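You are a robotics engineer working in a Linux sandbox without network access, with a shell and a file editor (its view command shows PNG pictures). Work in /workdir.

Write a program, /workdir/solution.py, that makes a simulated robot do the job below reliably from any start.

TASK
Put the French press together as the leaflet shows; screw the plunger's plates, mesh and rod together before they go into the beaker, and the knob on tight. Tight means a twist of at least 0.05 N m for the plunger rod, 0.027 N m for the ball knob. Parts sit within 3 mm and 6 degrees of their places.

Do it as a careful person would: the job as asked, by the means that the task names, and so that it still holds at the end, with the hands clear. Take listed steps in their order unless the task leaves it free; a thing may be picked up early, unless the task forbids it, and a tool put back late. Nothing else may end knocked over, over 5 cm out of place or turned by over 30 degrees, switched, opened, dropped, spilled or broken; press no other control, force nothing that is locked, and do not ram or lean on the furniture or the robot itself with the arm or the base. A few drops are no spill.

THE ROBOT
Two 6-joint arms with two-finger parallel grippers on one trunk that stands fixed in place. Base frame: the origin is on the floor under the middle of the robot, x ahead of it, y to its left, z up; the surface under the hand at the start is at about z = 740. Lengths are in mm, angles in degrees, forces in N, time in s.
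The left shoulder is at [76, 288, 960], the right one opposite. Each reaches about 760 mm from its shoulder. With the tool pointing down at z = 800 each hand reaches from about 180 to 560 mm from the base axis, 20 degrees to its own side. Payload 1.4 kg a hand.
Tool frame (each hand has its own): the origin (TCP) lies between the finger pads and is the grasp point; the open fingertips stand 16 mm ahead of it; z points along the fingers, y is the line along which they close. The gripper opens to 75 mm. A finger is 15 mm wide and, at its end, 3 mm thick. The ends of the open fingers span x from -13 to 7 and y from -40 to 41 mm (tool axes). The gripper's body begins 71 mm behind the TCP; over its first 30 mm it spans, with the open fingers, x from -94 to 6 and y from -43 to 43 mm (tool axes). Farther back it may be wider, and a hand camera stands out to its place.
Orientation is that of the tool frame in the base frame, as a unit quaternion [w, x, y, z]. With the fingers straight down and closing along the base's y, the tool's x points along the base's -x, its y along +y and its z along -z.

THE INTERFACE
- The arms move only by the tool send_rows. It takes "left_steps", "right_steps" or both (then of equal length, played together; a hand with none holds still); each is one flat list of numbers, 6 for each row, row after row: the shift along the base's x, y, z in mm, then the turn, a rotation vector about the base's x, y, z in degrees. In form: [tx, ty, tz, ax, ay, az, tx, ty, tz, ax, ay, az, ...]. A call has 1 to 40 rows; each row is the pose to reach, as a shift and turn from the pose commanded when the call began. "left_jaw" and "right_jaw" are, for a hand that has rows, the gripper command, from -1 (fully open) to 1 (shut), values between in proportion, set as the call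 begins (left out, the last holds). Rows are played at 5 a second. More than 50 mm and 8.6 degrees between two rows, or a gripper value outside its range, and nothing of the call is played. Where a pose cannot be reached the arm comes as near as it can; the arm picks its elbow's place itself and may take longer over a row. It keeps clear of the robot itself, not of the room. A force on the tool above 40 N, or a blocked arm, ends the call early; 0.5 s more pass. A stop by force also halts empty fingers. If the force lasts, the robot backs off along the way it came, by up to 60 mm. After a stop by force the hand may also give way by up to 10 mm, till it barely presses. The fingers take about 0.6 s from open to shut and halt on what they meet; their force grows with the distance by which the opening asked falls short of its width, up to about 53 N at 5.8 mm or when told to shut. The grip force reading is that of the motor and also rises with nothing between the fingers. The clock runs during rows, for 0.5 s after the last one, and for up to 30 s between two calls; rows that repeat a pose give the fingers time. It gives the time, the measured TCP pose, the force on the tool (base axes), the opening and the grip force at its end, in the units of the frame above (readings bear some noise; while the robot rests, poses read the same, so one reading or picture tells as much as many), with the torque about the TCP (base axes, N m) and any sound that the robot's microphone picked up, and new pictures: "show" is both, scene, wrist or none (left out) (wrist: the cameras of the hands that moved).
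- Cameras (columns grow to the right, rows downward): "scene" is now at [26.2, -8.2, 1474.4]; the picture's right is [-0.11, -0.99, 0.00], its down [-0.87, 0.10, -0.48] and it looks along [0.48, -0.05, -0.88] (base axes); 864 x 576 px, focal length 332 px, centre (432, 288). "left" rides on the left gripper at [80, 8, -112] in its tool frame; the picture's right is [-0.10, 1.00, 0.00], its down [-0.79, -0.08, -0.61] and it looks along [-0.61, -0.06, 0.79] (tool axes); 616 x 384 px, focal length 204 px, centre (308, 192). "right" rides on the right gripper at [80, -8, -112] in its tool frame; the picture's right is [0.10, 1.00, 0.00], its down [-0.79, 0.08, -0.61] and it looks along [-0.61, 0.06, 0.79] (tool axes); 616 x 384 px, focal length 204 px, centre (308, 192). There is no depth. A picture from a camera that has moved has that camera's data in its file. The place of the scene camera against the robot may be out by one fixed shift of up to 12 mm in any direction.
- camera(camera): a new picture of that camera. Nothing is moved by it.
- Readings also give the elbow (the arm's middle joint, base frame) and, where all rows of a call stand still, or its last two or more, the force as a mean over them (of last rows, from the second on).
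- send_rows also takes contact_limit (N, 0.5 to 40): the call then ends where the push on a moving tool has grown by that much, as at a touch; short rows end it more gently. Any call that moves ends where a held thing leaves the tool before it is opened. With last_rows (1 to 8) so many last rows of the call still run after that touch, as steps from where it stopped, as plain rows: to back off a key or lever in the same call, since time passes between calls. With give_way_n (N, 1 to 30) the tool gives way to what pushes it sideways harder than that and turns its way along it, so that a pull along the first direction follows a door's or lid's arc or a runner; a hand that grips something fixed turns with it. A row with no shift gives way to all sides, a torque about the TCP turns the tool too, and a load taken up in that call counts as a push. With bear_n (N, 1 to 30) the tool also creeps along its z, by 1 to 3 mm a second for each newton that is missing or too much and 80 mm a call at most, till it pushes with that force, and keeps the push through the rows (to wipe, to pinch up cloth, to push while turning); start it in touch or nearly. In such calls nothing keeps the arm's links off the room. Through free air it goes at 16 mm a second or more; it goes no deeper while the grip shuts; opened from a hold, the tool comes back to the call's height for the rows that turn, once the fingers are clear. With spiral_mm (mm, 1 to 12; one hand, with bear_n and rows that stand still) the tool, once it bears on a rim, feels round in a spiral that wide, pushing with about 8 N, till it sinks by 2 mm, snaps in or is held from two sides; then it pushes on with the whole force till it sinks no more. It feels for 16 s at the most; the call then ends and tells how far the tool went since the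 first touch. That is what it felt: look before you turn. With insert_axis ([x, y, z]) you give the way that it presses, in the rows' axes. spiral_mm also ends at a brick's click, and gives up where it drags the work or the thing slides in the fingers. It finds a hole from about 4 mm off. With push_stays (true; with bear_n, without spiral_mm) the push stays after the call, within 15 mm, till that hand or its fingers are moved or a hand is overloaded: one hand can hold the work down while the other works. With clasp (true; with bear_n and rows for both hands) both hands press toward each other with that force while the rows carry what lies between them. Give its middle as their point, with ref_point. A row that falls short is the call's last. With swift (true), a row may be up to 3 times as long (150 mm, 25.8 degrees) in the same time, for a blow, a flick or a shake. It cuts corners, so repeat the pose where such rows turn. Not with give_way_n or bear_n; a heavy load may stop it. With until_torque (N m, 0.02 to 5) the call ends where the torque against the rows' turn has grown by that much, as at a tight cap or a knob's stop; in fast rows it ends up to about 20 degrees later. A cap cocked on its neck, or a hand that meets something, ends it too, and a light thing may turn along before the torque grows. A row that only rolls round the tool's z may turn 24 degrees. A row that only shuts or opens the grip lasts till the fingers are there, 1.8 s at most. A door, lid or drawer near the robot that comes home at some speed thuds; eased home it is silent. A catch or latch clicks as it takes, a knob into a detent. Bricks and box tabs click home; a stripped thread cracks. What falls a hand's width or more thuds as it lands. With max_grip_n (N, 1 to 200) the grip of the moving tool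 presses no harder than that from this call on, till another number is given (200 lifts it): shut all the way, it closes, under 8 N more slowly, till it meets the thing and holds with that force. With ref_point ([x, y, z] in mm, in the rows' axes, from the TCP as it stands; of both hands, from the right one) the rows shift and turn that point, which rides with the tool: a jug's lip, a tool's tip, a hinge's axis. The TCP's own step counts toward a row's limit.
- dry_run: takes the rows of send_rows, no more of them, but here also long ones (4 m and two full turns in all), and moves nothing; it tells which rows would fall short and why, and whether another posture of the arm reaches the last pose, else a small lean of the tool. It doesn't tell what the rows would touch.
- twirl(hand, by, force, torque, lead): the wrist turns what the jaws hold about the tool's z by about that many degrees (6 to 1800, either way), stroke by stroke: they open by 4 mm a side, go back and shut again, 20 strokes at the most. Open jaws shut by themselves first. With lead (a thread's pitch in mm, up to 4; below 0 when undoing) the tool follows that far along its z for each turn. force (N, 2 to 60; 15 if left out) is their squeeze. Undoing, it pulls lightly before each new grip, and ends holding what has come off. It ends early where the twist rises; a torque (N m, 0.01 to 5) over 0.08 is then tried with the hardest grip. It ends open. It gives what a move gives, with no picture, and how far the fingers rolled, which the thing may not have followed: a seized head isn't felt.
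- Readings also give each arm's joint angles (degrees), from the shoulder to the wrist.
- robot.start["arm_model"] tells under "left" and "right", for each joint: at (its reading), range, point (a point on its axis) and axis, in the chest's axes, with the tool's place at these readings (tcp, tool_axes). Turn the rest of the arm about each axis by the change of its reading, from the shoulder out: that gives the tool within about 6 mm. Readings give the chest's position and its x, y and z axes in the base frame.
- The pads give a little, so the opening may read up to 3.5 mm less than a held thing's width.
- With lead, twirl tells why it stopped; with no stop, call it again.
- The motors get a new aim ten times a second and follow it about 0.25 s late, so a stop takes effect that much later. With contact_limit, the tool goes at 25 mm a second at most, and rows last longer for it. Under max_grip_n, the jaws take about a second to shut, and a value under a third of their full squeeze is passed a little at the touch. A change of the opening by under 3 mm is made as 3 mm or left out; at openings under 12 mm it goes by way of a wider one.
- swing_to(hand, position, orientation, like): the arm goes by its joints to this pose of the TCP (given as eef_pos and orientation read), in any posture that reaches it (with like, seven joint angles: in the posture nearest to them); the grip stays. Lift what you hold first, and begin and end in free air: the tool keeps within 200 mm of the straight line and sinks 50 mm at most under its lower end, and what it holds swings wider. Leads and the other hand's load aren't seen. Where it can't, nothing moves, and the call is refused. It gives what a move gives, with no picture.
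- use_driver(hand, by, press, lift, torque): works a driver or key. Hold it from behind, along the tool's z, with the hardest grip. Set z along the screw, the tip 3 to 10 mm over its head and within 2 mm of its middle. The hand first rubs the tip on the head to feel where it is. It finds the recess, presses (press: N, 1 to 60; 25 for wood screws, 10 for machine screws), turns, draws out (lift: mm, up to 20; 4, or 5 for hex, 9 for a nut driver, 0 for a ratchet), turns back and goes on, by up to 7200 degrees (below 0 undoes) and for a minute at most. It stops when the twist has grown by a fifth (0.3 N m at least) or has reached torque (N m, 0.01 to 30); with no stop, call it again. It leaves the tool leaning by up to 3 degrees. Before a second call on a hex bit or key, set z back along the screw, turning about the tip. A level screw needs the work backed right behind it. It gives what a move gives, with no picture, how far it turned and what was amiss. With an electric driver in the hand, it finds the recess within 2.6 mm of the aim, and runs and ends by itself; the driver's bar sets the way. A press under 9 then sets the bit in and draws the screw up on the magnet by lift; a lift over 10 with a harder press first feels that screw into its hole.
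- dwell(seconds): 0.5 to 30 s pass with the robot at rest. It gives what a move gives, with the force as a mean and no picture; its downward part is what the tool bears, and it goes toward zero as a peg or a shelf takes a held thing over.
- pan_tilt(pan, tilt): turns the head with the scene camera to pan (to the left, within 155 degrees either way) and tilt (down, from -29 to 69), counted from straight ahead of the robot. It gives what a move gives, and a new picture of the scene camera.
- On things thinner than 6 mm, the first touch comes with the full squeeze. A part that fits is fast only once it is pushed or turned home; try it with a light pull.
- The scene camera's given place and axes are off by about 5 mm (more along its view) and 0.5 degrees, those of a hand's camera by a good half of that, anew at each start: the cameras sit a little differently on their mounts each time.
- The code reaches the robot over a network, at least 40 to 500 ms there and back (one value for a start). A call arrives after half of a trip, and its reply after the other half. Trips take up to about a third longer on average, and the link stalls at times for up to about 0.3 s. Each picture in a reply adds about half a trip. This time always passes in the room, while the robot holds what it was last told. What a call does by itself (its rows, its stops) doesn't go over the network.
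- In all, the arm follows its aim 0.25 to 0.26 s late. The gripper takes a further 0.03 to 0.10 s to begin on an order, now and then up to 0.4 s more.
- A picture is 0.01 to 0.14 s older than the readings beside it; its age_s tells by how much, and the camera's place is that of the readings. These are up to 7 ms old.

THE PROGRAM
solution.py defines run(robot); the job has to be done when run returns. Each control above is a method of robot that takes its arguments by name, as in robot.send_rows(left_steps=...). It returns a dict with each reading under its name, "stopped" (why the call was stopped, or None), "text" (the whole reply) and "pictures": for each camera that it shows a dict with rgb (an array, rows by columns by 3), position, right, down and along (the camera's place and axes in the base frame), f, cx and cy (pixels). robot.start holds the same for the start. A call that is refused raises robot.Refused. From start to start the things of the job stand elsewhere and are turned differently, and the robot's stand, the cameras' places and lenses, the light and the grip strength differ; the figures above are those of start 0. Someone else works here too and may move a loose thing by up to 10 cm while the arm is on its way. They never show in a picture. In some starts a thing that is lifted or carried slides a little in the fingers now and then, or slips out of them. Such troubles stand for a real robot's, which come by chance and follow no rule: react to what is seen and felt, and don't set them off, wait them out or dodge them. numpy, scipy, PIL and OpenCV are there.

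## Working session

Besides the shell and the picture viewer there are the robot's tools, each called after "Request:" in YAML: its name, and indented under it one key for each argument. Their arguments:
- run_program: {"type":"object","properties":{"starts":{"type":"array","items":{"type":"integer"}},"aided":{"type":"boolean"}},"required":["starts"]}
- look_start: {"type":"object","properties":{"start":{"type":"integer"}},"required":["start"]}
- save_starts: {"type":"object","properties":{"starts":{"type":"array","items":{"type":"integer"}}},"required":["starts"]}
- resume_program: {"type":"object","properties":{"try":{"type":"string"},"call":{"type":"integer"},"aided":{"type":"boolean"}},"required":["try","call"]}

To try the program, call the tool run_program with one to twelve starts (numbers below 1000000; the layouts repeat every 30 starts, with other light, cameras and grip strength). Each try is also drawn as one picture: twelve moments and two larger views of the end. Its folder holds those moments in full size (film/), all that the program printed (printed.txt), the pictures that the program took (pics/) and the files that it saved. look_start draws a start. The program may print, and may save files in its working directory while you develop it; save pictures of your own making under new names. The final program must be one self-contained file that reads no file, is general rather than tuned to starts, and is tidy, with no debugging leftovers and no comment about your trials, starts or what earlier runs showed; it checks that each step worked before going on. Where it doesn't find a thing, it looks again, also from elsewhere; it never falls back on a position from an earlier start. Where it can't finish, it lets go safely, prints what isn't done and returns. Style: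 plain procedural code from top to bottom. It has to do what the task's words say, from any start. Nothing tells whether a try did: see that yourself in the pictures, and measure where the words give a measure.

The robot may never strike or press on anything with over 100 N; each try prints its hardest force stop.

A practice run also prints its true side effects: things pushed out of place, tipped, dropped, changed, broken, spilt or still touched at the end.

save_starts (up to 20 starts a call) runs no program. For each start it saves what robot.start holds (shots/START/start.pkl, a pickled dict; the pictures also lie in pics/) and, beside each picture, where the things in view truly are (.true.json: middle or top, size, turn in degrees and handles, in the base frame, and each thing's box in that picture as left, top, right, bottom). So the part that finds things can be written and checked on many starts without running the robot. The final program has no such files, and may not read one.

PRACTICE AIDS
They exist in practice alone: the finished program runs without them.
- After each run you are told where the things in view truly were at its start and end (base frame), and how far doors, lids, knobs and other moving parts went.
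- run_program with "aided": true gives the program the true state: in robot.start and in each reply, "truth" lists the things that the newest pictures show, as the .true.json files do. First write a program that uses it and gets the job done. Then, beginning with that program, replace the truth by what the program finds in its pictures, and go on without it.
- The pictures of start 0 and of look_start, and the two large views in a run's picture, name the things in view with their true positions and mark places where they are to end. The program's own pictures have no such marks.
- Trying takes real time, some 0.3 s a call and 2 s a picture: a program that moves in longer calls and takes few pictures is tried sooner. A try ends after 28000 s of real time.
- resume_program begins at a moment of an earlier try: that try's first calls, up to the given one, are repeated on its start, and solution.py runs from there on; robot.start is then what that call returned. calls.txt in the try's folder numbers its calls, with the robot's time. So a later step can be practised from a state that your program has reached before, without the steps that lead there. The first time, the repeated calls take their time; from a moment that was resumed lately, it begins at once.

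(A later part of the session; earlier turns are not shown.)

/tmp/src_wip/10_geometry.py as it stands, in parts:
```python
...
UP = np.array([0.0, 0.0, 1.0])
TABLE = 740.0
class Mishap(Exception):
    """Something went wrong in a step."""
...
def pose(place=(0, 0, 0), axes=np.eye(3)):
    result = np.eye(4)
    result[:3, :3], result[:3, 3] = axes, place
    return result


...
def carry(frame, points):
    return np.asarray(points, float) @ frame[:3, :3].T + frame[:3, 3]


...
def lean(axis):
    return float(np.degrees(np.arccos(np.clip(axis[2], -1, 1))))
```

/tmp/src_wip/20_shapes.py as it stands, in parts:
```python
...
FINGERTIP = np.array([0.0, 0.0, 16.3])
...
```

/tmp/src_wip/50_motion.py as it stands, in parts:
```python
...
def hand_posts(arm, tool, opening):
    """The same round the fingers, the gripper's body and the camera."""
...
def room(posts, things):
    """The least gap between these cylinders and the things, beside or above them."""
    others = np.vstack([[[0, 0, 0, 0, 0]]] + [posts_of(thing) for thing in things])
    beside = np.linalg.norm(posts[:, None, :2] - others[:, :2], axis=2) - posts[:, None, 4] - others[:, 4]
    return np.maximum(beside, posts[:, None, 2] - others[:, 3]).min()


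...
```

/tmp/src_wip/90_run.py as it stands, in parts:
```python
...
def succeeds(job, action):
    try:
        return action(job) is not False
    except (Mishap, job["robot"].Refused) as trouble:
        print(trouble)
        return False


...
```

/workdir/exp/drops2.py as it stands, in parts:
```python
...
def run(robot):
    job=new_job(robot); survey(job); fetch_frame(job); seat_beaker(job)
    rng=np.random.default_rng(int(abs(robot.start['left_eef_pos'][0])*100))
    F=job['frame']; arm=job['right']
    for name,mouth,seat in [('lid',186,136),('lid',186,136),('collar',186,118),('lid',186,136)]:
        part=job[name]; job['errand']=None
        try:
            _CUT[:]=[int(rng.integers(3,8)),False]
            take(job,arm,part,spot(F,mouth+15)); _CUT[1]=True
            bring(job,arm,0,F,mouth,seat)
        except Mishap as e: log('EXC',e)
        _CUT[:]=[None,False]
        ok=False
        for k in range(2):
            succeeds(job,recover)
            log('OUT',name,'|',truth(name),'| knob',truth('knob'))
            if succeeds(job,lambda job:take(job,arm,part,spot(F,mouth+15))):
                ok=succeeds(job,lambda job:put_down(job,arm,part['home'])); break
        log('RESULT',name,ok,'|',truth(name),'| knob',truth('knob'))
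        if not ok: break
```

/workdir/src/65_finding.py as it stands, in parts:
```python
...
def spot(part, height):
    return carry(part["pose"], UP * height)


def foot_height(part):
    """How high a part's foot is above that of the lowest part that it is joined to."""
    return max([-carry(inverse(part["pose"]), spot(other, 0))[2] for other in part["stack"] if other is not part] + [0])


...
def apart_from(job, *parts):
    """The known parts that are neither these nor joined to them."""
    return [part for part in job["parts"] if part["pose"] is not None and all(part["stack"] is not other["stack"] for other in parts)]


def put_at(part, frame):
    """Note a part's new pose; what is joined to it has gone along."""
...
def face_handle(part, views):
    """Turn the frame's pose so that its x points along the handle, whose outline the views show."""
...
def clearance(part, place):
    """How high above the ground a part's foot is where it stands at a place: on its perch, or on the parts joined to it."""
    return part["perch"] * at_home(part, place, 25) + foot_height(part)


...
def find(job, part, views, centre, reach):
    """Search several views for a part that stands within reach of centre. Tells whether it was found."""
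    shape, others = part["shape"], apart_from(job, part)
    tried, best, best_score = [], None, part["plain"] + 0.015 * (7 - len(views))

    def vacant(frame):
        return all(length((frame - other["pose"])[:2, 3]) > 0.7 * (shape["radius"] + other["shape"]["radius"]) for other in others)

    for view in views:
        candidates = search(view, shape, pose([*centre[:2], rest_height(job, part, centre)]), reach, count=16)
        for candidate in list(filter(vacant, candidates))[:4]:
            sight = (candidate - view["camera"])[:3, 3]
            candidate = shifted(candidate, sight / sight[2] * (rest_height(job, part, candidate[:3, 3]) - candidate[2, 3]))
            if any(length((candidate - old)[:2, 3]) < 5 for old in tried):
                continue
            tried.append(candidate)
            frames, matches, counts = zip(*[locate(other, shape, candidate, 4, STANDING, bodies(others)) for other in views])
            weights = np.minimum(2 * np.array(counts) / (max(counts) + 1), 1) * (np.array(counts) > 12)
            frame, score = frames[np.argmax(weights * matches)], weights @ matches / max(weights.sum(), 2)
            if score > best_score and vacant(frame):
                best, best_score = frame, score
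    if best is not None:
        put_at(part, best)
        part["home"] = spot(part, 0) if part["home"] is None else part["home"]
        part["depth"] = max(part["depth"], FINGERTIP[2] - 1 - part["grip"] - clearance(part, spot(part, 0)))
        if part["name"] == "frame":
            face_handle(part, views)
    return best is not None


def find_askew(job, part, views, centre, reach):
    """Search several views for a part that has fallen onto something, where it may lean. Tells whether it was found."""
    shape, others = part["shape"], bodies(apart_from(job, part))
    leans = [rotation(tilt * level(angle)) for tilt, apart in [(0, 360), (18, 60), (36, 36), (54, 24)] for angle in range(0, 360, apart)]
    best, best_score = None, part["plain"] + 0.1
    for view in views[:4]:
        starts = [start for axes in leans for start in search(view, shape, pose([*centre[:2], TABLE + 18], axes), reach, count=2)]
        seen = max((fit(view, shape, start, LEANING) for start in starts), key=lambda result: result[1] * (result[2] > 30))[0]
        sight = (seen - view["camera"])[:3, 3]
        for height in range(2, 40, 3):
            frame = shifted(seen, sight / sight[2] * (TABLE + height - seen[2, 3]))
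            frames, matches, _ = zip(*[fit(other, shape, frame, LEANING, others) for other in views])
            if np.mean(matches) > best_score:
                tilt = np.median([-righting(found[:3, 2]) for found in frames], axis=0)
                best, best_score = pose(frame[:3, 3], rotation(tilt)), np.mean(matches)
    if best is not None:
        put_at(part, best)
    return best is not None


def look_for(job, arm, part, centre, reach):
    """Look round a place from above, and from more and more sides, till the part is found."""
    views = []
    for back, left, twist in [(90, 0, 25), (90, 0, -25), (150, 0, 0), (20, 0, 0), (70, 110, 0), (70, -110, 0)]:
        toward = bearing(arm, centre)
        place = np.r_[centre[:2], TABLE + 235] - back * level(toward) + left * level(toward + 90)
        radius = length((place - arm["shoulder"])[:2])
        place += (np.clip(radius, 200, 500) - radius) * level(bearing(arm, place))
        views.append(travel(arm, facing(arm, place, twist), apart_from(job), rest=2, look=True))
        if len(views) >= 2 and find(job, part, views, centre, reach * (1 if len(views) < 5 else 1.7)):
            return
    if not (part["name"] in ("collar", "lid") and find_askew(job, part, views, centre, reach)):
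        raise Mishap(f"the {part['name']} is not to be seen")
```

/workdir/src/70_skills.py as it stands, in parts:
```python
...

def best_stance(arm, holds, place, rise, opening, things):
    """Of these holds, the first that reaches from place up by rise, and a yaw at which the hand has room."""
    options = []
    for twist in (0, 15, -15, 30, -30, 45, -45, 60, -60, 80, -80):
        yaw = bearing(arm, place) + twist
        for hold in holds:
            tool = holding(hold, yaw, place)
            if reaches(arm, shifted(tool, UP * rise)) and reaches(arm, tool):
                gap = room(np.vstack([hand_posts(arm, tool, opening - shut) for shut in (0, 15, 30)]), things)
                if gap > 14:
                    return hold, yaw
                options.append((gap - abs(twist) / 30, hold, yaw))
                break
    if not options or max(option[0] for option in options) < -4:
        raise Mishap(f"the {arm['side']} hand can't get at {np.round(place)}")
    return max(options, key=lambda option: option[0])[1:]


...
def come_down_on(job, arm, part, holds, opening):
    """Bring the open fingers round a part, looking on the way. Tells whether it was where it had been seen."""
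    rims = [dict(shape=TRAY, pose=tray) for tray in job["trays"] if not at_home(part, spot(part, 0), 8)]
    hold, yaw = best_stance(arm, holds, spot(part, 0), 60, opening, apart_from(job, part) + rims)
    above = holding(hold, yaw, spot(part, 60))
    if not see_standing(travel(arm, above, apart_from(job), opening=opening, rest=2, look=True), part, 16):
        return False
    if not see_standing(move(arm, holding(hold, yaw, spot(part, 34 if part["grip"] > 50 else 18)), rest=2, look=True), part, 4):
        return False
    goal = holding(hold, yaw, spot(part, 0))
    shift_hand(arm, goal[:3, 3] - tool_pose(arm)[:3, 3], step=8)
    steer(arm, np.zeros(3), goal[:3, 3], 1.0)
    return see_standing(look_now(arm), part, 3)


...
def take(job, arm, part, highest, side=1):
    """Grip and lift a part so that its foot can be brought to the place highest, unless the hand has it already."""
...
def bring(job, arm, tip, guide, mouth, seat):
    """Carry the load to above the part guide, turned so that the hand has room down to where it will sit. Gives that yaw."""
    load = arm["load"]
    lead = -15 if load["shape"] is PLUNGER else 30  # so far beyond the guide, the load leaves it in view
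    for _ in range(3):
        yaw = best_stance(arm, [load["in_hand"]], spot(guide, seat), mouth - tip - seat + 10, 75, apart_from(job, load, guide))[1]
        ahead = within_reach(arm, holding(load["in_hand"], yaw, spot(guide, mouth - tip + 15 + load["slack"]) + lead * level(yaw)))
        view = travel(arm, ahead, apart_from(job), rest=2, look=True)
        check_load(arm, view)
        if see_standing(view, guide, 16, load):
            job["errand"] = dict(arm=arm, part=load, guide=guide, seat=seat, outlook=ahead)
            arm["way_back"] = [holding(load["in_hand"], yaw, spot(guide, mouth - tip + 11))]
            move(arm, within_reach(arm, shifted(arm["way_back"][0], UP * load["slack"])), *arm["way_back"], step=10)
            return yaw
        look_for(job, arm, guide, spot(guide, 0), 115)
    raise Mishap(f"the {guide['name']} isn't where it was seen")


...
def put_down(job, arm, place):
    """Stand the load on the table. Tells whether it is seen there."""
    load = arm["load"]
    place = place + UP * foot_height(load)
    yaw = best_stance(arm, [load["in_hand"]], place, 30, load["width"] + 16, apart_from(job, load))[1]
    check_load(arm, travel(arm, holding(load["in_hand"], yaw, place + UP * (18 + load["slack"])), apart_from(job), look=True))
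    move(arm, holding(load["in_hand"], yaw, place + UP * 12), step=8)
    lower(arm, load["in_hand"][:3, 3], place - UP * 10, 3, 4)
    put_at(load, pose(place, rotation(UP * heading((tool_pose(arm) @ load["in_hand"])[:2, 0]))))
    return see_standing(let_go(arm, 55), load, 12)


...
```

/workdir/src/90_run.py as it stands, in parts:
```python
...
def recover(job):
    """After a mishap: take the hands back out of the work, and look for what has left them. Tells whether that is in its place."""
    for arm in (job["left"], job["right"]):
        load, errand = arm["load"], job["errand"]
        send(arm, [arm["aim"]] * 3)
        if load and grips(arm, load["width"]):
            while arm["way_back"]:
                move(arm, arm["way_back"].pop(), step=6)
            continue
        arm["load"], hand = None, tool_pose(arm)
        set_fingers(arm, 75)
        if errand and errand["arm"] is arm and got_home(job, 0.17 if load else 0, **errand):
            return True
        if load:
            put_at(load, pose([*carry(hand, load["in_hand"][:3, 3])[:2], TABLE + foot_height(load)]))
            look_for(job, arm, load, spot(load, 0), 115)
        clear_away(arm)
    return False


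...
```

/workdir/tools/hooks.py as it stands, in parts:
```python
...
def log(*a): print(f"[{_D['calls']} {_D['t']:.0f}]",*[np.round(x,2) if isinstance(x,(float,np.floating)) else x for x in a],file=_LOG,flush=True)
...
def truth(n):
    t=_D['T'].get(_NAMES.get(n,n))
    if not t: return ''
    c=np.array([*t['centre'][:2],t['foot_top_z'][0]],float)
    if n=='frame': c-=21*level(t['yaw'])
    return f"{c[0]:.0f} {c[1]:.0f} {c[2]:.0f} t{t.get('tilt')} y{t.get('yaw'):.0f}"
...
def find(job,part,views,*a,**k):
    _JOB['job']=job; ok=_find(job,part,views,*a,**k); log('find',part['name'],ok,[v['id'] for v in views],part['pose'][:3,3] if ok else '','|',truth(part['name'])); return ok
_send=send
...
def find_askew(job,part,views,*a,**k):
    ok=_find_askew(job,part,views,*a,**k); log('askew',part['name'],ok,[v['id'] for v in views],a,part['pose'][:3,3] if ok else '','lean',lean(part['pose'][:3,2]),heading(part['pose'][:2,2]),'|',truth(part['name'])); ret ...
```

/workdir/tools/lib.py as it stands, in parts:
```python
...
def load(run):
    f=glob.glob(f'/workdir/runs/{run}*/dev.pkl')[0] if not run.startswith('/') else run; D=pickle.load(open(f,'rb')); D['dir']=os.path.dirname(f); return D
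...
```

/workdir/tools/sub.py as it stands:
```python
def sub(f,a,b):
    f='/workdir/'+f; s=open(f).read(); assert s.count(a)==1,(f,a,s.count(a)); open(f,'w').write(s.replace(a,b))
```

```bash
cd /workdir && python3 - <<'E'
exec(open('tools/sub.py').read())
f='src/65_finding.py'
sub(f,'''stands within reach of centre. Tells whether it was found."""''','''stands within reach of centre. Tells how well it matches; 0 if it isn't found."""''')
sub(f,'''    if best is not None:
        put_at(part, best)
        part["home"] = spot(part, 0) if part["home"] is None else part["home"]
        part["depth"] = max(part["depth"], FINGERTIP[2] - 1 - part["grip"] - clearance(part, spot(part, 0)))
        if part["name"] == "frame":
            face_handle(part, views)
    return best is not None
''','''    if best is None:
        return 0
    put_at(part, best)
    part["home"] = spot(part, 0) if part["home"] is None else part["home"]
    part["depth"] = max(part["depth"], FINGERTIP[2] - 1 - part["grip"] - clearance(part, spot(part, 0)))
    if part["name"] == "frame":
        face_handle(part, views)
    return best_score
''')
sub(f,'''def find_askew(job, part, views, centre, reach):
    """Search several views for a part that has fallen onto something, where it may lean. Tells whether it was found."""''','''def find_askew(job, part, views, centre, reach, least):
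    """Search several views for a part that has fallen onto something and may lean. Tells whether it matches better than least."""''')
sub(f,'''    best, best_score = None, part["plain"] + 0.1
''','''    best, best_score = None, least
''')
sub(f,'''till the part is found."""
    views = []
''','''till the part is found."""
    views, score, may_lean = [], 0, part["name"] in ("collar", "lid") and part["home"] is not None
''')
sub(f,'''        if len(views) >= 2 and find(job, part, views, centre, reach * (1 if len(views) < 5 else 1.7)):
            return
    if not (part["name"] in ("collar", "lid") and find_askew(job, part, views, centre, reach)):
        raise Mishap(f"the {part['name']} is not to be seen")''','''        if len(views) >= 2:
            score = find(job, part, views, centre, reach * (1 if len(views) < 5 else 1.7)) or score
        if score > 0.6 * may_lean:
            return
    if not (may_lean and find_askew(job, part, views, centre, 1.3 * reach, max(score, part["plain"]) + 0.1) or score):
        raise Mishap(f"the {part['name']} is not to be seen")''')
f='src/70_skills.py'
sub(f,'''def best_stance(arm, holds, place, rise, opening, things):
    """Of these holds, the first that reaches from place up by rise, and a yaw at which the hand has room."""''','''def best_stance(arm, holds, place, rise, openings, things):
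    """Of these holds, the first that reaches from place up by rise, and a yaw at which the hand has room between two openings."""''')
sub(f,'''hand_posts(arm, tool, opening - shut) for shut in (0, 15, 30)''','''hand_posts(arm, tool, opening) for opening in np.linspace(*openings, 3)''')
sub(f,'''spot(part, 0), 60, opening, apart_from(job, part) + rims)''','''spot(part, 0), 60, (part["width"], opening), apart_from(job, part) + rims)''')
sub(f,'''mouth - tip - seat + 10, 75, apart_from''','''mouth - tip - seat + 10, (45, 75), apart_from''')
sub(f,'''place, 30, load["width"] + 16, apart_from''','''place, 30, (load["width"], load["width"] + 16), apart_from''')
f='src/90_run.py'
sub(f,'''            put_at(load, pose([*carry(hand, load["in_hand"][:3, 3])[:2], TABLE + foot_height(load)]))
''','''            place = carry(hand, load["in_hand"][:3, 3])
            place += np.clip(spot(load, 0) - place, -40, 40)  # it fell somewhere on the way here
            put_at(load, pose([*place[:2], TABLE + foot_height(load)]))
''')
E
sed -i "s/log('find',part\['name'\],ok,/log('find',part['name'],bool(ok),round(ok,2),/" tools/hooks.py
python3 - <<'E'
exec(open('/workdir/tools/sub.py').read())
sub('/workdir/exp/drops2.py','''        for k in range(2):
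            succeeds(job,recover)
            log('OUT',name,'|',truth(name),'| knob',truth('knob'))
            if succeeds(job,lambda job:take(job,arm,part,spot(F,mouth+15))):
                ok=succeeds(job,lambda job:put_down(job,arm,part['home'])); break''','''        for k in range(3):
            succeeds(job,recover)
            log('OUT',name,'|',truth(name),'| knob',truth('knob'))
            if succeeds(job,lambda job:take(job,arm,part,spot(F,mouth+15) if name=='lid' else part['home']+UP*60)):
                log('TAKEN',name,'|',truth(name),'| believed',spot(part,0),lean(part['pose'][:3,2]))
                ok=succeeds(job,lambda job:put_down(job,arm,part['home']))
                if ok: break''')
E
python3 tools/build.py exp/drops2.py tools/hooks.py; python3 tools/names.py | grep -v unused
```

```text
undefined STATE in restore
undefined STATE_CALL in restoreTraceback (most recent call last):
  File "<stdin>", line 2, in <module>
  File "<string>", line 2, in sub
FileNotFoundError: [Errno 2] No such file or directory: '/workdir//workdir/exp/drops2.py'
```

Request:
run_program:
  starts: [174,166,167,168,170,172,175,177]
  aided: true

```text
start 174: the program ran to its end; ended at 785 s after 355 calls; force stops 0; side effects: none; picture: runs/042_start174/film.png
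truly, at the start (base frame, mm): copper frame middle [474.0, 27.0, 789.0], turned -151.0 degrees; glass beaker middle [555.0, -303.0, 806.0], turned -86.0 degrees; bottom plate middle [455.0, 290.0, 759.0], turned -90.0 degrees; mesh disc middle [545.0, 290.0, 757.0], turned -90.0 degrees; spring plate middle [545.0, 200.0, 759.0], turned -90.0 degrees; strainer collar middle [548.0, -208.0, 756.0], turned -86.0 degrees; copper lid middle [459.0, -311.0, 757.0], turned -86.0 degrees; plunger rod middle [455.0, 200.0, 821.0], turned -90.0 degrees; ball knob middle [452.0, -215.0, 757.0], turned -86.0 degrees; red napkin middle [461.0, -576.0, 756.0], its own corners [[426.0, -549.0, 741.0], [473.0, -497.0, 752.0], [559.0, -544.0, 766.0], [399.0, -671.0, 741.0]], 32% lying open; blue tray middle [500.0, 245.0, 752.0], turned -90.0 degrees; teal tray middle [503.0, -259.0, 747.0], turned -86.0 degrees
truly, at the end (base frame, mm): copper frame middle [334.0, -26.0, 789.0], turned -172.0 degrees; glass beaker middle [354.0, -23.0, 812.0], turned -38.0 degrees; bottom plate middle [455.0, 290.0, 759.0], turned -90.0 degrees; mesh disc middle [545.0, 290.0, 757.0], turned -90.0 degrees; spring plate middle [545.0, 200.0, 759.0], turned -90.0 degrees; strainer collar middle [463.0, -309.0, 756.0], turned -32.0 degrees; copper lid middle [448.0, -192.0, 766.0], turned 132.0 degrees; plunger rod middle [455.0, 200.0, 821.0], turned -90.0 degrees; ball knob middle [457.0, -218.0, 757.0], turned -90.0 degrees; teal tray middle [503.0, -259.0, 747.0], turned -86.0 degrees; red napkin middle [461.0, -576.0, 756.0], its own corners [[426.0, -549.0, 741.0], [473.0, -497.0, 752.0], [559.0, -544.0, 766.0], [399.0, -671.0, 741.0]], 32% lying open; blue tray middle [500.0, 245.0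, 752.0], turned -90.0 degrees

start 166: the program ran to its end; ended at 402 s after 172 calls; force stops 0; side effects: none; picture: runs/042_start166/film.png
truly, at the start (base frame, mm): copper frame middle [568.0, 74.0, 789.0], turned 113.0 degrees; glass beaker middle [569.0, -238.0, 806.0], turned -92.0 degrees; bottom plate middle [475.0, 342.0, 759.0], turned -92.0 degrees; mesh disc middle [565.0, 339.0, 757.0], turned -92.0 degrees; spring plate middle [562.0, 249.0, 759.0], turned -92.0 degrees; strainer collar middle [572.0, -143.0, 756.0], turned -92.0 degrees; copper lid middle [473.0, -235.0, 757.0], turned -92.0 degrees; plunger rod middle [472.0, 252.0, 821.0], turned -92.0 degrees; ball knob middle [476.0, -140.0, 757.0], turned -92.0 degrees; red napkin middle [461.0, -526.0, 756.0], its own corners [[426.0, -499.0, 741.0], [473.0, -447.0, 752.0], [559.0, -495.0, 766.0], [399.0, -622.0, 741.0]], 32% lying open; blue tray middle [519.0, 295.0, 752.0], turned -92.0 degrees; teal tray middle [522.0, -189.0, 747.0], turned -92.0 degrees
truly, at the end (base frame, mm): copper frame middle [341.0, 0.0, 789.0], turned 84.0 degrees; glass beaker middle [338.0, -22.0, 812.0], turned -57.0 degrees; bottom plate middle [475.0, 342.0, 759.0], turned -92.0 degrees; mesh disc middle [565.0, 339.0, 757.0], turned -92.0 degrees; spring plate middle [562.0, 249.0, 759.0], turned -92.0 degrees; strainer collar middle [572.0, -143.0, 756.0], turned -92.0 degrees; copper lid middle [438.0, -168.0, 764.0], turned -110.0 degrees; plunger rod middle [472.0, 252.0, 821.0], turned -92.0 degrees; ball knob middle [476.0, -139.0, 757.0], turned -92.0 degrees; red napkin middle [461.0, -526.0, 756.0], its own corners [[426.0, -499.0, 741.0], [473.0, -447.0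, 752.0], [559.0, -495.0, 766.0], [399.0, -622.0, 741.0]], 32% lying open; blue tray middle [519.0, 295.0, 752.0], turned -92.0 degrees; teal tray middle [522.0, -189.0, 747.0], turned -92.0 degrees
the right hand can't get at [ 565. -144.  757.]
the right hand can't get at [ 565. -144.  757.]

start 167: the program ran to its end; ended at 489 s after 261 calls; force stops 0; side effects: none; picture: runs/042_start167/film.png
truly, at the start (base frame, mm): copper frame middle [489.0, 40.0, 789.0], turned -93.0 degrees; glass beaker middle [525.0, -308.0, 806.0], turned -99.0 degrees; bottom plate middle [353.0, 288.0, 759.0], turned -88.0 degrees; mesh disc middle [443.0, 291.0, 757.0], turned -88.0 degrees; spring plate middle [445.0, 201.0, 759.0], turned -88.0 degrees; strainer collar middle [541.0, -213.0, 756.0], turned -99.0 degrees; copper lid middle [430.0, -292.0, 757.0], turned -99.0 degrees; plunger rod middle [355.0, 198.0, 821.0], turned -88.0 degrees; ball knob middle [446.0, -198.0, 757.0], turned -99.0 degrees; blue tray middle [399.0, 244.0, 752.0], turned -88.0 degrees; teal tray middle [486.0, -253.0, 747.0], turned -99.0 degrees
truly, at the end (base frame, mm): copper frame middle [294.0, -37.0, 789.0], turned -120.0 degrees; glass beaker middle [305.0, -20.0, 812.0], turned -50.0 degrees; bottom plate middle [353.0, 288.0, 759.0], turned -88.0 degrees; mesh disc middle [443.0, 291.0, 757.0], turned -88.0 degrees; spring plate middle [445.0, 201.0, 759.0], turned -88.0 degrees; strainer collar middle [540.0, -216.0, 756.0], turned -83.0 degrees; copper lid middle [431.0, -293.0, 757.0], turned -95.0 degrees; plunger rod middle [355.0, 198.0, 821.0], turned -88.0 degrees; ball knob middle [446.0, -198.0, 757.0], turned -99.0 degrees;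 teal tray middle [485.0, -253.0, 747.0], turned -99.0 degrees; red napkin middle [411.0, -576.0, 756.0], its own corners [[376.0, -549.0, 741.0], [423.0, -497.0, 752.0], [509.0, -545.0, 766.0], [349.0, -672.0, 741.0]], 32% lying open; blue tray middle [399.0, 244.0, 752.0], turned -88.0 degrees

start 168: the program ran to its end; ended at 263 s after 135 calls; force stops 0; side effects: press beaker is still touched; picture: runs/042_start168/film.png
truly, at the start (base frame, mm): copper frame middle [521.0, -35.0, 789.0], turned -149.0 degrees; glass beaker middle [490.0, -360.0, 806.0], turned -97.0 degrees; bottom plate middle [405.0, 240.0, 759.0], turned -90.0 degrees; mesh disc middle [495.0, 240.0, 757.0], turned -90.0 degrees; spring plate middle [495.0, 150.0, 759.0], turned -90.0 degrees; strainer collar middle [502.0, -265.0, 756.0], turned -97.0 degrees; copper lid middle [395.0, -349.0, 757.0], turned -97.0 degrees; plunger rod middle [405.0, 150.0, 821.0], turned -90.0 degrees; ball knob middle [406.0, -254.0, 757.0], turned -97.0 degrees; teal tray middle [448.0, -307.0, 747.0], turned -97.0 degrees; blue tray middle [450.0, 195.0, 752.0], turned -90.0 degrees
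truly, at the end (base frame, mm): copper frame middle [292.0, -44.0, 789.0], turned -134.0 degrees; glass beaker middle [307.0, -29.0, 812.0], turned -36.0 degrees; bottom plate middle [405.0, 240.0, 759.0], turned -90.0 degrees; mesh disc middle [495.0, 240.0, 757.0], turned -90.0 degrees; spring plate middle [495.0, 150.0, 759.0], turned -90.0 degrees; strainer collar middle [502.0, -265.0, 756.0], turned -97.0 degrees; copper lid middle [395.0, -349.0, 757.0], turned -97.0 degrees; plunger rod middle [405.0, 150.0, 821.0], turned -90.0 degrees; ball knob middle [406.0, -254.0, 757.0], turned -97.0 degrees; blue tray middle [450.0, 195.0, 752.0], turned -90.0 degrees; teal tray middle [448.0, -307.0, 747.0], turned -97.0 degrees; leaflet middle [755.0, -37.0, 873.0], turned -90.0 degrees
f
    try: r=fn(*a,**k)
           ~~^^^^^^^^
  File "solution.py", line 1175, in set_home
    raise Mishap(f"the {arm['load']['name']} doesn't go home")
<run_path>.Mishap: the beaker doesn't go home

start 170: the program ran to its end; ended at 767 s after 349 calls; force stops 0; side effects: press lid on the floor; picture: runs/042_start170/film.png
truly, at the start (base frame, mm): copper frame middle [529.0, -41.0, 789.0], turned 22.0 degrees; glass beaker middle [512.0, -311.0, 806.0], turned -98.0 degrees; bottom plate middle [416.0, 292.0, 759.0], turned -92.0 degrees; mesh disc middle [506.0, 288.0, 757.0], turned -92.0 degrees; spring plate middle [502.0, 198.0, 759.0], turned -92.0 degrees; strainer collar middle [525.0, -216.0, 756.0], turned -98.0 degrees; copper lid middle [417.0, -299.0, 757.0], turned -98.0 degrees; plunger rod middle [412.0, 202.0, 821.0], turned -92.0 degrees; ball knob middle [430.0, -203.0, 757.0], turned -98.0 degrees; red napkin middle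 [411.0, -576.0, 756.0], its own corners [[376.0, -549.0, 741.0], [423.0, -497.0, 752.0], [509.0, -544.0, 766.0], [349.0, -671.0, 741.0]], 32% lying open; blue tray middle [459.0, 245.0, 752.0], turned -92.0 degrees; teal tray middle [471.0, -257.0, 747.0], turned -98.0 degrees
truly, at the end (base frame, mm): copper frame middle [315.0, -10.0, 789.0], turned 37.0 degrees; glass beaker middle [298.0, -22.0, 812.0], turned -47.0 degrees; bottom plate middle [416.0, 292.0, 759.0], turned -92.0 degrees; mesh disc middle [506.0, 288.0, 757.0], turned -92.0 degrees; spring plate middle [502.0, 198.0, 759.0], turned -92.0 degrees; strainer collar middle [412.0, -296.0, 756.0], turned -103.0 degrees; copper lid middle [-327.0, -307.0, 29.0], turned -178.0 degrees; plunger rod middle [412.0, 202.0, 821.0], turned -92.0 degrees; ball knob middle [430.0, -203.0, 757.0], turned -96.0 degrees; teal tray middle [471.0, -257.0, 747.0], turned -98.0 degrees; red napkin middle [411.0, -576.0, 756.0], its own corners [[376.0, -549.0, 741.0], [423.0, -497.0, 752.0], [509.0, -544.0, 766.0], [349.0, -671.0, 741.0]], 32% lying open; blue tray middle [459.0, 245.0, 752.0], turned -92.0 degrees
the lid can't be gripped
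the lid can't be gripped

start 172: the program ran to its end; ended at 517 s after 262 calls; force stops 0; side effects: none; picture: runs/042_start172/film.png
truly, at the start (base frame, mm): copper frame middle [384.0, -141.0, 789.0], turned 159.0 degrees; glass beaker middle [426.0, -401.0, 806.0], turned -83.0 degrees; bottom plate middle [355.0, 190.0, 759.0], turned -90.0 degrees; mesh disc middle [445.0, 190.0, 757.0], turned -90.0 degrees; spring plate middle [445.0, 100.0, 759.0], turned -90.0 degrees; strainer collar middle [414.0, -305.0, 756.0], turned -83.0 degrees; copper lid middle [330.0, -412.0, 757.0], turned -83.0 degrees; plunger rod middle [355.0, 100.0, 821.0], turned -90.0 degrees; ball knob middle [319.0, -317.0, 757.0], turned -83.0 degrees; teal tray middle [372.0, -359.0, 747.0], turned -83.0 degrees; blue tray middle [400.0, 145.0, 752.0], turned -90.0 degrees
truly, at the end (base frame, mm): copper frame middle [285.0, -28.0, 789.0], turned -159.0 degrees; glass beaker middle [304.0, -21.0, 812.0], turned -19.0 degrees; bottom plate middle [355.0, 190.0, 759.0], turned -90.0 degrees; mesh disc middle [445.0, 190.0, 757.0], turned -90.0 degrees; spring plate middle [445.0, 100.0, 759.0], turned -90.0 degrees; strainer collar middle [414.0, -307.0, 756.0], turned -143.0 degrees; copper lid middle [336.0, -330.0, 771.0], turned -68.0 degrees; plunger rod middle [355.0, 100.0, 821.0], turned -90.0 degrees; ball knob middle [319.0, -317.0, 757.0], turned -83.0 degrees; teal tray middle [372.0, -359.0, 747.0], turned -83.0 degrees; red napkin middle [361.0, -676.0, 756.0], its own corners [[326.0, -649.0, 741.0], [373.0, -597.0, 752.0], [459.0, -645.0, 766.0], [299.0, -772.0, 741.0]], 32% lying open; blue tray middle [400.0, 145.0,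 752.0], turned -90.0 degrees
the right hand can't get at [ 409. -307.  757.]
the right hand can't get at [ 409. -307.  757.]

start 175: the program ran to its end; ended at 556 s after 260 calls; force stops 0; side effects: none; picture: runs/042_start175/film.png
truly, at the start (base frame, mm): copper frame middle [427.0, -74.0, 789.0], turned 151.0 degrees; glass beaker middle [462.0, -334.0, 806.0], turned -90.0 degrees; bottom plate middle [355.0, 240.0, 759.0], turned -90.0 degrees; mesh disc middle [445.0, 240.0, 757.0], turned -90.0 degrees; spring plate middle [445.0, 150.0, 759.0], turned -90.0 degrees; strainer collar middle [463.0, -238.0, 756.0], turned -90.0 degrees; copper lid middle [366.0, -334.0, 757.0], turned -90.0 degrees; plunger rod middle [355.0, 150.0, 821.0], turned -90.0 degrees; ball knob middle [367.0, -238.0, 757.0], turned -90.0 degrees; teal tray middle [415.0, -286.0, 747.0], turned -90.0 degrees; blue tray middle [400.0, 195.0, 752.0], turned -90.0 degrees; leaflet middle [646.0, -67.0, 873.0], turned -92.0 degrees
truly, at the end (base frame, mm): copper frame middle [282.0, -22.0, 789.0], turned 171.0 degrees; glass beaker middle [303.0, -25.0, 812.0], turned -36.0 degrees; bottom plate middle [355.0, 240.0, 759.0], turned -90.0 degrees; mesh disc middle [445.0, 240.0, 757.0], turned -90.0 degrees; spring plate middle [445.0, 150.0, 759.0], turned -90.0 degrees; strainer collar middle [463.0, -238.0, 756.0], turned -90.0 degrees; copper lid middle [368.0, -333.0, 757.0], turned 1.0 degrees; plunger rod middle [355.0, 150.0, 821.0], turned -90.0 degrees; ball knob middle [367.0, -238.0, 757.0], turned -90.0 degrees; teal tray middle [415.0, -286.0, 747.0], turned -90.0 degrees; red napkin middle [361.0, -626.0, 756.0], its own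 corners [[326.0, -599.0, 741.0], [373.0, -547.0, 752.0], [459.0, -595.0, 766.0], [299.0, -722.0, 741.0]], 32% lying open; blue tray middle [400.0, 195.0, 752.0], turned -90.0 degrees
the lid can't be gripped
the lid can't be gripped

start 177: the program ran to its end; ended at 619 s after 268 calls; force stops 0; side effects: none; picture: runs/042_start177/film.png
truly, at the start (base frame, mm): copper frame middle [531.0, 46.0, 789.0], turned 81.0 degrees; glass beaker middle [426.0, -315.0, 806.0], turned -114.0 degrees; bottom plate middle [405.0, 290.0, 759.0], turned -90.0 degrees; mesh disc middle [495.0, 290.0, 757.0], turned -90.0 degrees; spring plate middle [495.0, 200.0, 759.0], turned -90.0 degrees; strainer collar middle [465.0, -227.0, 756.0], turned -114.0 degrees; copper lid middle [338.0, -276.0, 757.0], turned -114.0 degrees; plunger rod middle [405.0, 200.0, 821.0], turned -90.0 degrees; ball knob middle [377.0, -188.0, 757.0], turned -114.0 degrees; teal tray middle [401.0, -251.0, 747.0], turned -114.0 degrees; blue tray middle [450.0, 245.0, 752.0], turned -90.0 degrees
truly, at the end (base frame, mm): copper frame middle [312.0, 3.0, 789.0], turned 67.0 degrees; glass beaker middle [304.0, -16.0, 812.0], turned -62.0 degrees; bottom plate middle [405.0, 290.0, 759.0], turned -90.0 degrees; mesh disc middle [495.0, 290.0, 757.0], turned -90.0 degrees; spring plate middle [495.0, 200.0, 759.0], turned -90.0 degrees; strainer collar middle [344.0, -275.0, 756.0], turned -114.0 degrees; copper lid middle [352.0, -179.0, 773.0], turned -133.0 degrees; plunger rod middle [405.0, 200.0, 821.0], turned -90.0 degrees; ball knob middle [381.0, -189.0, 757.0], turned -108.0 degrees; teal tray middle [401.0, -251.0, 747.0], turned -114.0 degrees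; red napkin middle [411.0, -576.0, 756.0], its own corners [[376.0, -549.0, 741.0], [423.0, -497.0, 752.0], [509.0, -544.0, 766.0], [349.0, -671.0, 741.0]], 32% lying open; blue tray middle [450.0, 245.0, 752.0], turned -90.0 degrees
```

```bash
cd /workdir && tools/L 042_start168 85 140 | cut -c1-200 | tail -42
```

```text
(no output)
```

```bash
cd /workdir && for s in 174 166 167 170 172 175 177; do echo "== $s"; sed -n '/SEAT_BEAKER/,$p' runs/042_start$s/log.txt | grep -E "DROP|RESULT|askew|find .* True|set_upright|!!!|stopped" | sed 's/(array(\[[^)]*)[^)]*)[^[]*//' | cut -c1-150; done
```

```text
== 174
[134 241] DROP at [ 451.1 -290.9  795.5]
[141 252] find lid True 0.79 [46, 47] [ 448.6 -293.7  744. ] | 452 -293 744 t0 y-83
[160 281] RESULT lid True | 458 -310 744 t0 y-85 | knob 452 -215 744 t0 y-86
[169 294] DROP at [ 423.7 -180.3  793.2]
[180 337] askew lid True [60, 61, 62, 63, 64, 65] [ 419.6 -158.5  745. ] lean 32.4 93.03 | 420 -151 727 t33 y-27
[202 402] set_upright lid  
[205 410] find lid True 0.8 [68, 69] [ 456.2 -313.9  744. ] | 457 -314 744 t0 y-32
[227 440] RESULT lid True | 455 -311 744 t0 y-32 | knob 453 -216 744 t0 y-90
[235 452] DROP at [ 496.5 -148.7  773. ]
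[242 463] find collar True 0.41 [82, 83] [ 515.6 -132.4  740. ] | 515 -132 735 t17 y-30
[243 467] find collar True 0.42 [82, 83, 84] [ 516.3 -129.   740. ] | 515 -132 735 t17 y-30
[244 472] find collar True 0.43 [82, 83, 84, 85] [ 514.  -126.1  740. ] | 515 -132 735 t17 y-30
[245 478] find collar True 0.42 [82, 83, 84, 85, 86] [ 514.  -126.3  740. ] | 515 -132 735 t17 y-30
[246 493] find collar True 0.44 [82, 83, 84, 85, 86, 87] [ 514.  -126.3  740. ] | 515 -132 735 t17 y-30
[246 493] askew collar True [82, 83, 84, 85, 86, 87] [ 513.1 -135.   742. ] lean 16.06 92.45 | 515 -132 735 t17 y-30
[266 555] set_upright collar  
[269 563] find collar True 0.79 [90, 91] [ 544.1 -209.5  744. ] | 546 -210 744 t0 y-31
[289 592] RESULT collar True | 547 -208 744 t0 y-32 | knob 453 -216 744 t0 y-90
[297 605] DROP at [ 421.4 -185.1  795.2]
[308 636] askew lid True [104, 105, 106, 107, 108, 109] [ 548.3 -210.7  757. ] lean 34.61 159.94 | 448 -192 730 t133 y132
[330 698] set_upright lid  
[333 706] find lid True 0.57 [112, 113] [ 455.2 -307.3  744. ] | 448 -192 730 t133 y132
[334 710] find lid True 0.59 [112, 113, 114] [ 456.4 -304.4  744. ] | 448 -192 730 t133 y132
[335 715] find lid True 0.57 [112, 113, 114, 115] [ 456.4 -304.4  744. ] | 448 -192 730 t133 y132
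[336 721] find lid True 0.57 [112, 113, 114, 115, 116] [ 456.8 -304.5  744. ] | 448 -192 730 t133 y132
[337 730] find lid True 0.57 [112, 113, 114, 115, 116, 117] [ 456.8 -304.5  744. ] | 448 -192 730 t133 y132
[337 730] askew lid True [112, 113, 114, 115, 116, 117] [ 449.  -306.6  757. ] lean 1.2 28.11 | 448 -192 730 t133 y132
[355 785] RESULT lid False | 448 -192 730 t133 y132 | knob 457 -218 744 t0 y-90
== 166
[146 263] DROP at [ 440.1 -172.   793.5]
[156 289] find lid True 0.48 [43, 44, 45, 46, 47] [ 436.6 -168.1  744. ] | 438 -168 737 t22 y-110
[157 301] find lid True 0.47 [43, 44, 45, 46, 47, 48] [ 436.7 -168.   744. ] | 438 -168 737 t22 y-110
[157 301] askew lid True [43, 44, 45, 46, 47, 48] [ 572.5 -143.1  757. ] lean 34.03 -160.48 | 438 -168 737 t22 y-110
[160 340] set_upright lid  
[166 355] find lid True 0.51 [50, 51, 52, 53, 54] [749.9 -10.9 740. ] | 438 -168 737 t22 y-110
[167 364] find lid True 0.51 [50, 51, 52, 53, 54, 55] [ 434.5 -167.3  744. ] | 438 -168 737 t22 y-110
[167 364] askew lid True [50, 51, 52, 53, 54, 55] [ 565.3 -143.5  757. ] lean 1.6 7.25 | 438 -168 737 t22 y-110
[172 402] RESULT lid False | 438 -168 737 t22 y-110 | knob 476 -139 744 t0 y-92
== 167
[122 241] DROP at [ 411.5 -244.7  794.3]
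[129 253] find lid True 0.77 [43, 44] [ 407.9 -248.2  744. ] | 409 -249 743 t5 y-94
[151 286] RESULT lid True | 428 -293 744 t0 y-86 | knob 446 -198 744 t0 y-99
[159 298] DROP at [ 408.4 -245.9  793.4]
[166 310] find lid True 0.75 [57, 58] [ 408.2 -243.1  744. ] | 410 -243 743 t4 y-78
[185 346] RESULT lid True | 428 -292 744 t0 y-145 | knob 446 -198 744 t0 y-99
[193 360] DROP at [423.7 -94.  779.2]
[200 372] find collar True 0.71 [71, 72] [440.6 -79.3 740. ] | 442 -79 740 t0 y-78
[220 407] RESULT collar True | 540 -216 744 t0 y-83 | knob 446 -198 744 t0 y-99
[229 421] DROP at [ 387.  -176.3  796.3]
[239 449] find lid True 0.85 [85, 86, 87, 88, 89] [ 236.7 -150.   740. ] | 238 -151 740 t0 y-136
[261 489] RESULT lid True | 431 -293 744 t0 y-95 | knob 446 -198 744 t0 y-99
== 170
[140 275] DROP at [ 402.3 -260.6  793. ]
[147 288] find lid True 0.79 [46, 47] [ 395.5 -258.4  744. ] | 394 -256 743 t4 y-91
[168 321] RESULT lid True | 416 -300 744 t0 y-83 | knob 430 -203 744 t0 y-98
[176 334] DROP at [ 394.  -236.   794.8]
[183 347] find lid True 0.53 [60, 61] [ 394.6 -236.9  744. ] | 392 -233 738 t19 y-79
[184 350] find lid True 0.53 [60, 61, 62] [ 394.6 -236.9  744. ] | 392 -233 738 t19 y-79
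[185 355] find lid True 0.54 [60, 61, 62, 63] [ 394.4 -235.   744. ] | 392 -233 738 t19 y-79
[186 359] find lid True 0.52 [60, 61, 62, 63, 64] [ 394.1 -235.1  744. ] | 392 -233 738 t19 y-79
[187 370] find lid True 0.52 [60, 61, 62, 63, 64, 65] [ 394.1 -235.1  744. ] | 392 -233 738 t19 y-79
[187 370] askew lid True [60, 61, 62, 63, 64, 65] [ 387.3 -234.7  751. ] lean 21.01 -10.07 | 392 -233 738 t19 y-79
[210 435] set_upright lid  
[213 444] find lid True 0.87 [68, 69] [ 418.5 -301.8  744. ] | 419 -299 744 t0 y-82
[232 474] RESULT lid True | 417 -299 744 t0 y-81 | knob 430 -203 744 t0 y-96
[243 492] DROP at [417.6 -99.4 776.8]
[250 505] find collar True 0.77 [82, 83] [430.8 -88.  740. ] | 429 -84 740 t0 y-83
[270 541] RESULT collar True | 524 -217 744 t0 y-103 | knob 430 -203 744 t0 y-96
[279 556] DROP at [ 375.6 -169.5  794.4]
[290 591] askew lid True [96, 97, 98, 99, 100, 101] [ 529.5 -222.3  754. ] lean 36.24 160.54 | -327 -307 -9 t90 y-178
[312 656] set_upright lid  
[315 664] find lid True 0.62 [104, 105] [ 415.8 -300.8  744. ] | -327 -307 -9 t90 y-178
[319 677] find lid True 0.61 [107, 108] [ 415.4 -300.9  744. ] | -327 -307 -9 t90 y-178
[323 690] find lid True 0.68 [110, 111] [ 415.3 -300.7  744. ] | -327 -307 -9 t90 y-178
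[327 703] find lid True 0.61 [113, 114] [ 415.9 -296.9  744. ] | -327 -307 -9 t90 y-178
[336 724] find lid True 0.64 [116, 117] [ 415.8 -301.3  744. ] | -327 -307 -9 t90 y-178
[340 737] find lid True 0.6 [119, 120] [ 415.5 -300.6  744. ] | -327 -307 -9 t90 y-178
[341 741] find lid True 0.64 [119, 120, 121] [ 417.7 -297.9  744. ] | -327 -307 -9 t90 y-178
[345 755] find lid True 0.62 [123, 124] [ 415.4 -300.9  744. ] | -327 -307 -9 t90 y-178
[349 767] find lid True 0.6 [126, 127] [ 415.9 -300.6  744. ] | -327 -307 -9 t90 y-178
[349 767] RESULT lid False | -327 -307 -9 t90 y-178 | knob 430 -203 744 t0 y-96
== 172
[133 270] DROP at [ 325.6 -364.9  796.2]
[140 282] find lid True 0.83 [47, 48] [ 324.7 -365.2  744. ] | 327 -364 744 t0 y-75
[163 317] RESULT lid True | 330 -414 744 t0 y-68 | knob 319 -317 744 t0 y-83
[171 329] DROP at [ 327.7 -364.8  796.2]
[178 341] find lid True 0.82 [61, 62] [ 327.3 -366.4  744. ] | 330 -365 744 t0 y-60
[198 373] RESULT lid True | 330 -414 744 t0 y-54 | knob 319 -317 744 t0 y-83
[207 388] DROP at [ 387.4 -228.2  775. ]
[214 400] find collar True 0.8 [75, 76] [ 383.2 -216.2  740. ] | 384 -214 740 t0 y-68
[238 441] RESULT collar True | 414 -307 744 t0 y-143 | knob 319 -317 744 t0 y-83
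[246 454] DROP at [ 326.6 -339.8  797.8]
[257 480] askew lid True [89, 90, 91, 92, 93, 94] [ 409.4 -306.9  757. ] lean 1.31 14.46 | 336 -330 733 t56 y-68
[262 517] RESULT lid False | 336 -330 733 t56 y-68 | knob 319 -317 744 t0 y-83
== 175
[139 278] find lid True 0.79 [42, 43] [ 449.8 -321.3  744. ] | 453 -325 744 t0 y-117
[147 295] DROP at [ 393.4 -177.3  796.7]
[154 308] find lid True 0.78 [49, 50] [ 396.4 -139.7  740. ] | 398 -143 740 t180 y77
[174 346] RESULT lid True | 368 -333 744 t180 y1 | knob 367 -238 744 t0 y-90
[178 356] find lid True 0.66 [59, 60] [ 369.4 -331.2  744. ] | 368 -333 744 t180 y1
[185 372] find lid True 0.6 [64, 65] [ 369.1 -331.8  744. ] | 368 -333 744 t180 y1
[194 392] find lid True 0.63 [69, 70] [ 369.2 -331.6  744. ] | 368 -333 744 t180 y1
[199 407] find lid True 0.63 [73, 74] [ 369.8 -331.8  744. ] | 368 -333 744 t180 y1
[214 436] find lid True 0.62 [78, 79] [ 369.6 -331.5  744. ] | 368 -333 744 t180 y1
[222 454] find lid True 0.61 [83, 84] [ 369.4 -330.8  744. ] | 368 -333 744 t180 y1
[229 471] find lid True 0.64 [88, 89] [ 368.1 -332.3  744. ] | 368 -333 744 t180 y1
[234 486] find lid True 0.59 [92, 93] [ 369.2 -331.6  744. ] | 368 -333 744 t180 y1
[235 489] find lid True 0.6 [92, 93, 94] [ 369.2 -331.7  744. ] | 368 -333 744 t180 y1
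[245 513] find lid True 0.64 [97, 98] [ 370.  -331.8  744. ] | 368 -333 744 t180 y1
[250 527] find lid True 0.63 [101, 102] [ 369.5 -331.7  744. ] | 368 -333 744 t180 y1
[255 542] find lid True 0.65 [105, 106] [ 369.1 -331.6  744. ] | 368 -333 744 t180 y1
[260 556] find lid True 0.63 [109, 110] [ 367.  -331.1  744. ] | 368 -333 744 t180 y1
[260 556] RESULT lid False | 368 -333 744 t180 y1 | knob 367 -238 744 t0 y-90
== 177
[144 281] DROP at [ 333.2 -230.7  795.2]
[155 315] find lid True 0.46 [46, 47, 48, 49, 50, 51] [ 320.2 -218.8  744. ] | 321 -220 738 t25 y-108
[155 315] askew lid True [46, 47, 48, 49, 50, 51] [ 313.2 -215.5  748. ] lean 27.85 -26.19 | 321 -220 738 t25 y-108
[176 378] set_upright lid  
[179 386] find lid True 0.82 [54, 55] [ 338.  -274.2  744. ] | 340 -275 744 t0 y-108
[199 417] RESULT lid True | 338 -275 744 t0 y-108 | knob 377 -188 744 t0 y-114
[207 429] DROP at [ 331.4 -180.5  797.7]
[218 465] askew lid True [68, 69, 70, 71, 72, 73] [ 469.7 -227.5  751. ] lean 35.19 165.1 | 352 -179 744 t90 y-133
[241 531] set_upright lid  
[244 540] find lid True 0.53 [76, 77] [ 336.1 -269.6  744. ] | 352 -179 744 t90 y-133
[245 543] find lid True 0.54 [76, 77, 78] [ 337.  -271.1  744. ] | 352 -179 744 t90 y-133
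[246 546] find lid True 0.51 [76, 77, 78, 79] [ 337.  -271.1  744. ] | 352 -179 744 t90 y-133
[247 550] find lid True 0.49 [76, 77, 78, 79, 80] [ 337.  -271.1  744. ] | 352 -179 744 t90 y-133
[248 558] find lid True 0.49 [76, 77, 78, 79, 80, 81] [ 337.  -271.1  744. ] | 352 -179 744 t90 y-133
[248 558] askew lid True [76, 77, 78, 79, 80, 81] [ 329.  -272.3  757. ] lean 1.44 17.91 | 352 -179 744 t90 y-133
[268 618] RESULT lid False | 352 -179 744 t90 y-133 | knob 381 -189 744 t0 y-108
```

```bash
cd /workdir && cat tools/L; sed -n '/FETCH_FRAME/,$p' runs/042_start168/log.txt | cut -c1-190 | head -60
```

```text
#!/bin/bash
# tools/L run [from] [to] : compact log
sed -n "${2:-1},${3:-9999}p" /workdir/runs/$1*/log.txt | sed 's/\.0\b//g; s/  */ /g; s/\[ /[/g; s/ \]/]/g; s/, /,/g' | cut -c1-${W:-220}
[74 174] FETCH_FRAME  
[74 174] best_stance pitch 3 twist 0
[75 178]   v29 stand beaker [ 489.5 -361.2  744. ] m 0.5 279  y 0 dz -1.9 | 490 -360 744 t0 y-97
[76 180]   v30 stand beaker [ 490. -361.  744.] m 0.5 312  y 0 dz -1.1 | 490 -360 744 t0 y-97
[81 185]   v31 stand beaker [ 490.1 -359.3  744. ] m 0.56 360  y 0 dz -0.9 | 490 -360 744 t0 y-97
[82 187]   v32 held beaker [ 490.5 -360.6  744. ] m 0.52 348  in [  4.    0.6 107.3] [-3.1 -0.2] lean 0.4 op 59.7 | 490 -361 744 t1 y-97
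[84 191]   v33 held beaker [ 487.9 -359.3  784.6] m 0.3 340  in [  2.9   1.7 107.2] [-2.5 -0.8] lean 0.9 op 59.2 | 488 -360 755 t2 y-95
[84 191] take beaker  
[84 191] best_stance pitch 3 twist 0
[85 197]   v34 held beaker [333.2  -0.1 873. ] m 0.36 341  in [  2.1   2.3 106.6] [-2.1 -1.1] lean 3.7 op 59.2 | 330 -3 842 t3 y-37
[85 197]   v34 stand frame [307.1 -28.4 740. ] m 0.61 363  y -139 dz 2.1 | 307 -29 740 t0 y-134
[87 201]   v35 held beaker [308.7 -27.7 845.6] m 0.46 341  in [  1.8   2.  106.8] [-1.9 -1. ] lean 0.0 op 59.2 | 307 -29 815 t1 y-37
[87 201]   v35 stand frame [307.9 -28.1 740. ] m 0.5 387  y -139 dz 0.7 | 307 -29 740 t0 y-134
[92 206]   v36 held beaker [308.8 -27.5 844.2] m 0.43 342  in [  2.    2.  106.5] [-2.  -0.9] lean 0.1 op 59.2 | 307 -29 814 t1 y-37
[92 206]   v36 stand frame [307.3 -27.9 740. ] m 0.5 392  y -139 dz 1.5 | 307 -29 740 t0 y-134
[97 212]   v37 held beaker [308.7 -27.5 841.1] m 0.4 342  in [  1.2   1.8 106.6] [-1.6 -0.8] lean 0.4 op 59.2 | 306 -29 811 t1 y-37
[97 212]   v37 stand frame [308.7 -28.2 740. ] m 0.48 394  y -139 dz -3.7 | 307 -29 740 t0 y-134
[105 222] feel_down frame 85.69 
[105 222] thread_on frame 12.31 
[110 230] feel_down frame 39.26 
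[113 234] feel_down frame 39.08 
[116 238] feel_down frame 38.45 
[119 242] feel_down frame 38.35 
[122 246] feel_down frame 37.98 
[125 250] feel_down frame 36.97 
[128 254] feel_down frame 35.97 
[131 257] feel_down frame 35.29 
[134 261] feel_down frame 34.75 
[135 263] !!! seat_beaker Mishap("the beaker doesn't go home") 
[135 263] Traceback (most recent call last):
  File "solution.py", line 1663, in run
    try: _run(_Wrap(robot))
         ~~~~^^^^^^^^^^^^^^
  File "solution.py", line 1586, in run
    job=new_job(robot); survey(job); fetch_frame(job); seat_beaker(job)
                                                       ~~~~~~~~~~~^^^^^
  File "solution.py", line 1694, in f
    try: r=fn(*a,**k)
           ~~^^^^^^^^
  File "solution.py", line 1407, in seat_beaker
    set_home(arm, 0, frame, 10, 12)
    ~~~~~~~~^^^^^^^^^^^^^^^^^^^^^^^
  File "solution.py", line 1694, in f
    try: r=fn(*a,**k)
           ~~^^^^^^^^
  File "solution.py", line 1175, in set_home
    raise Mishap(f"the {arm['load']['name']} doesn't go home")
<run_path>.Mishap: the beaker doesn't go home

[135 263] real 343.58 cpu 52.07
```

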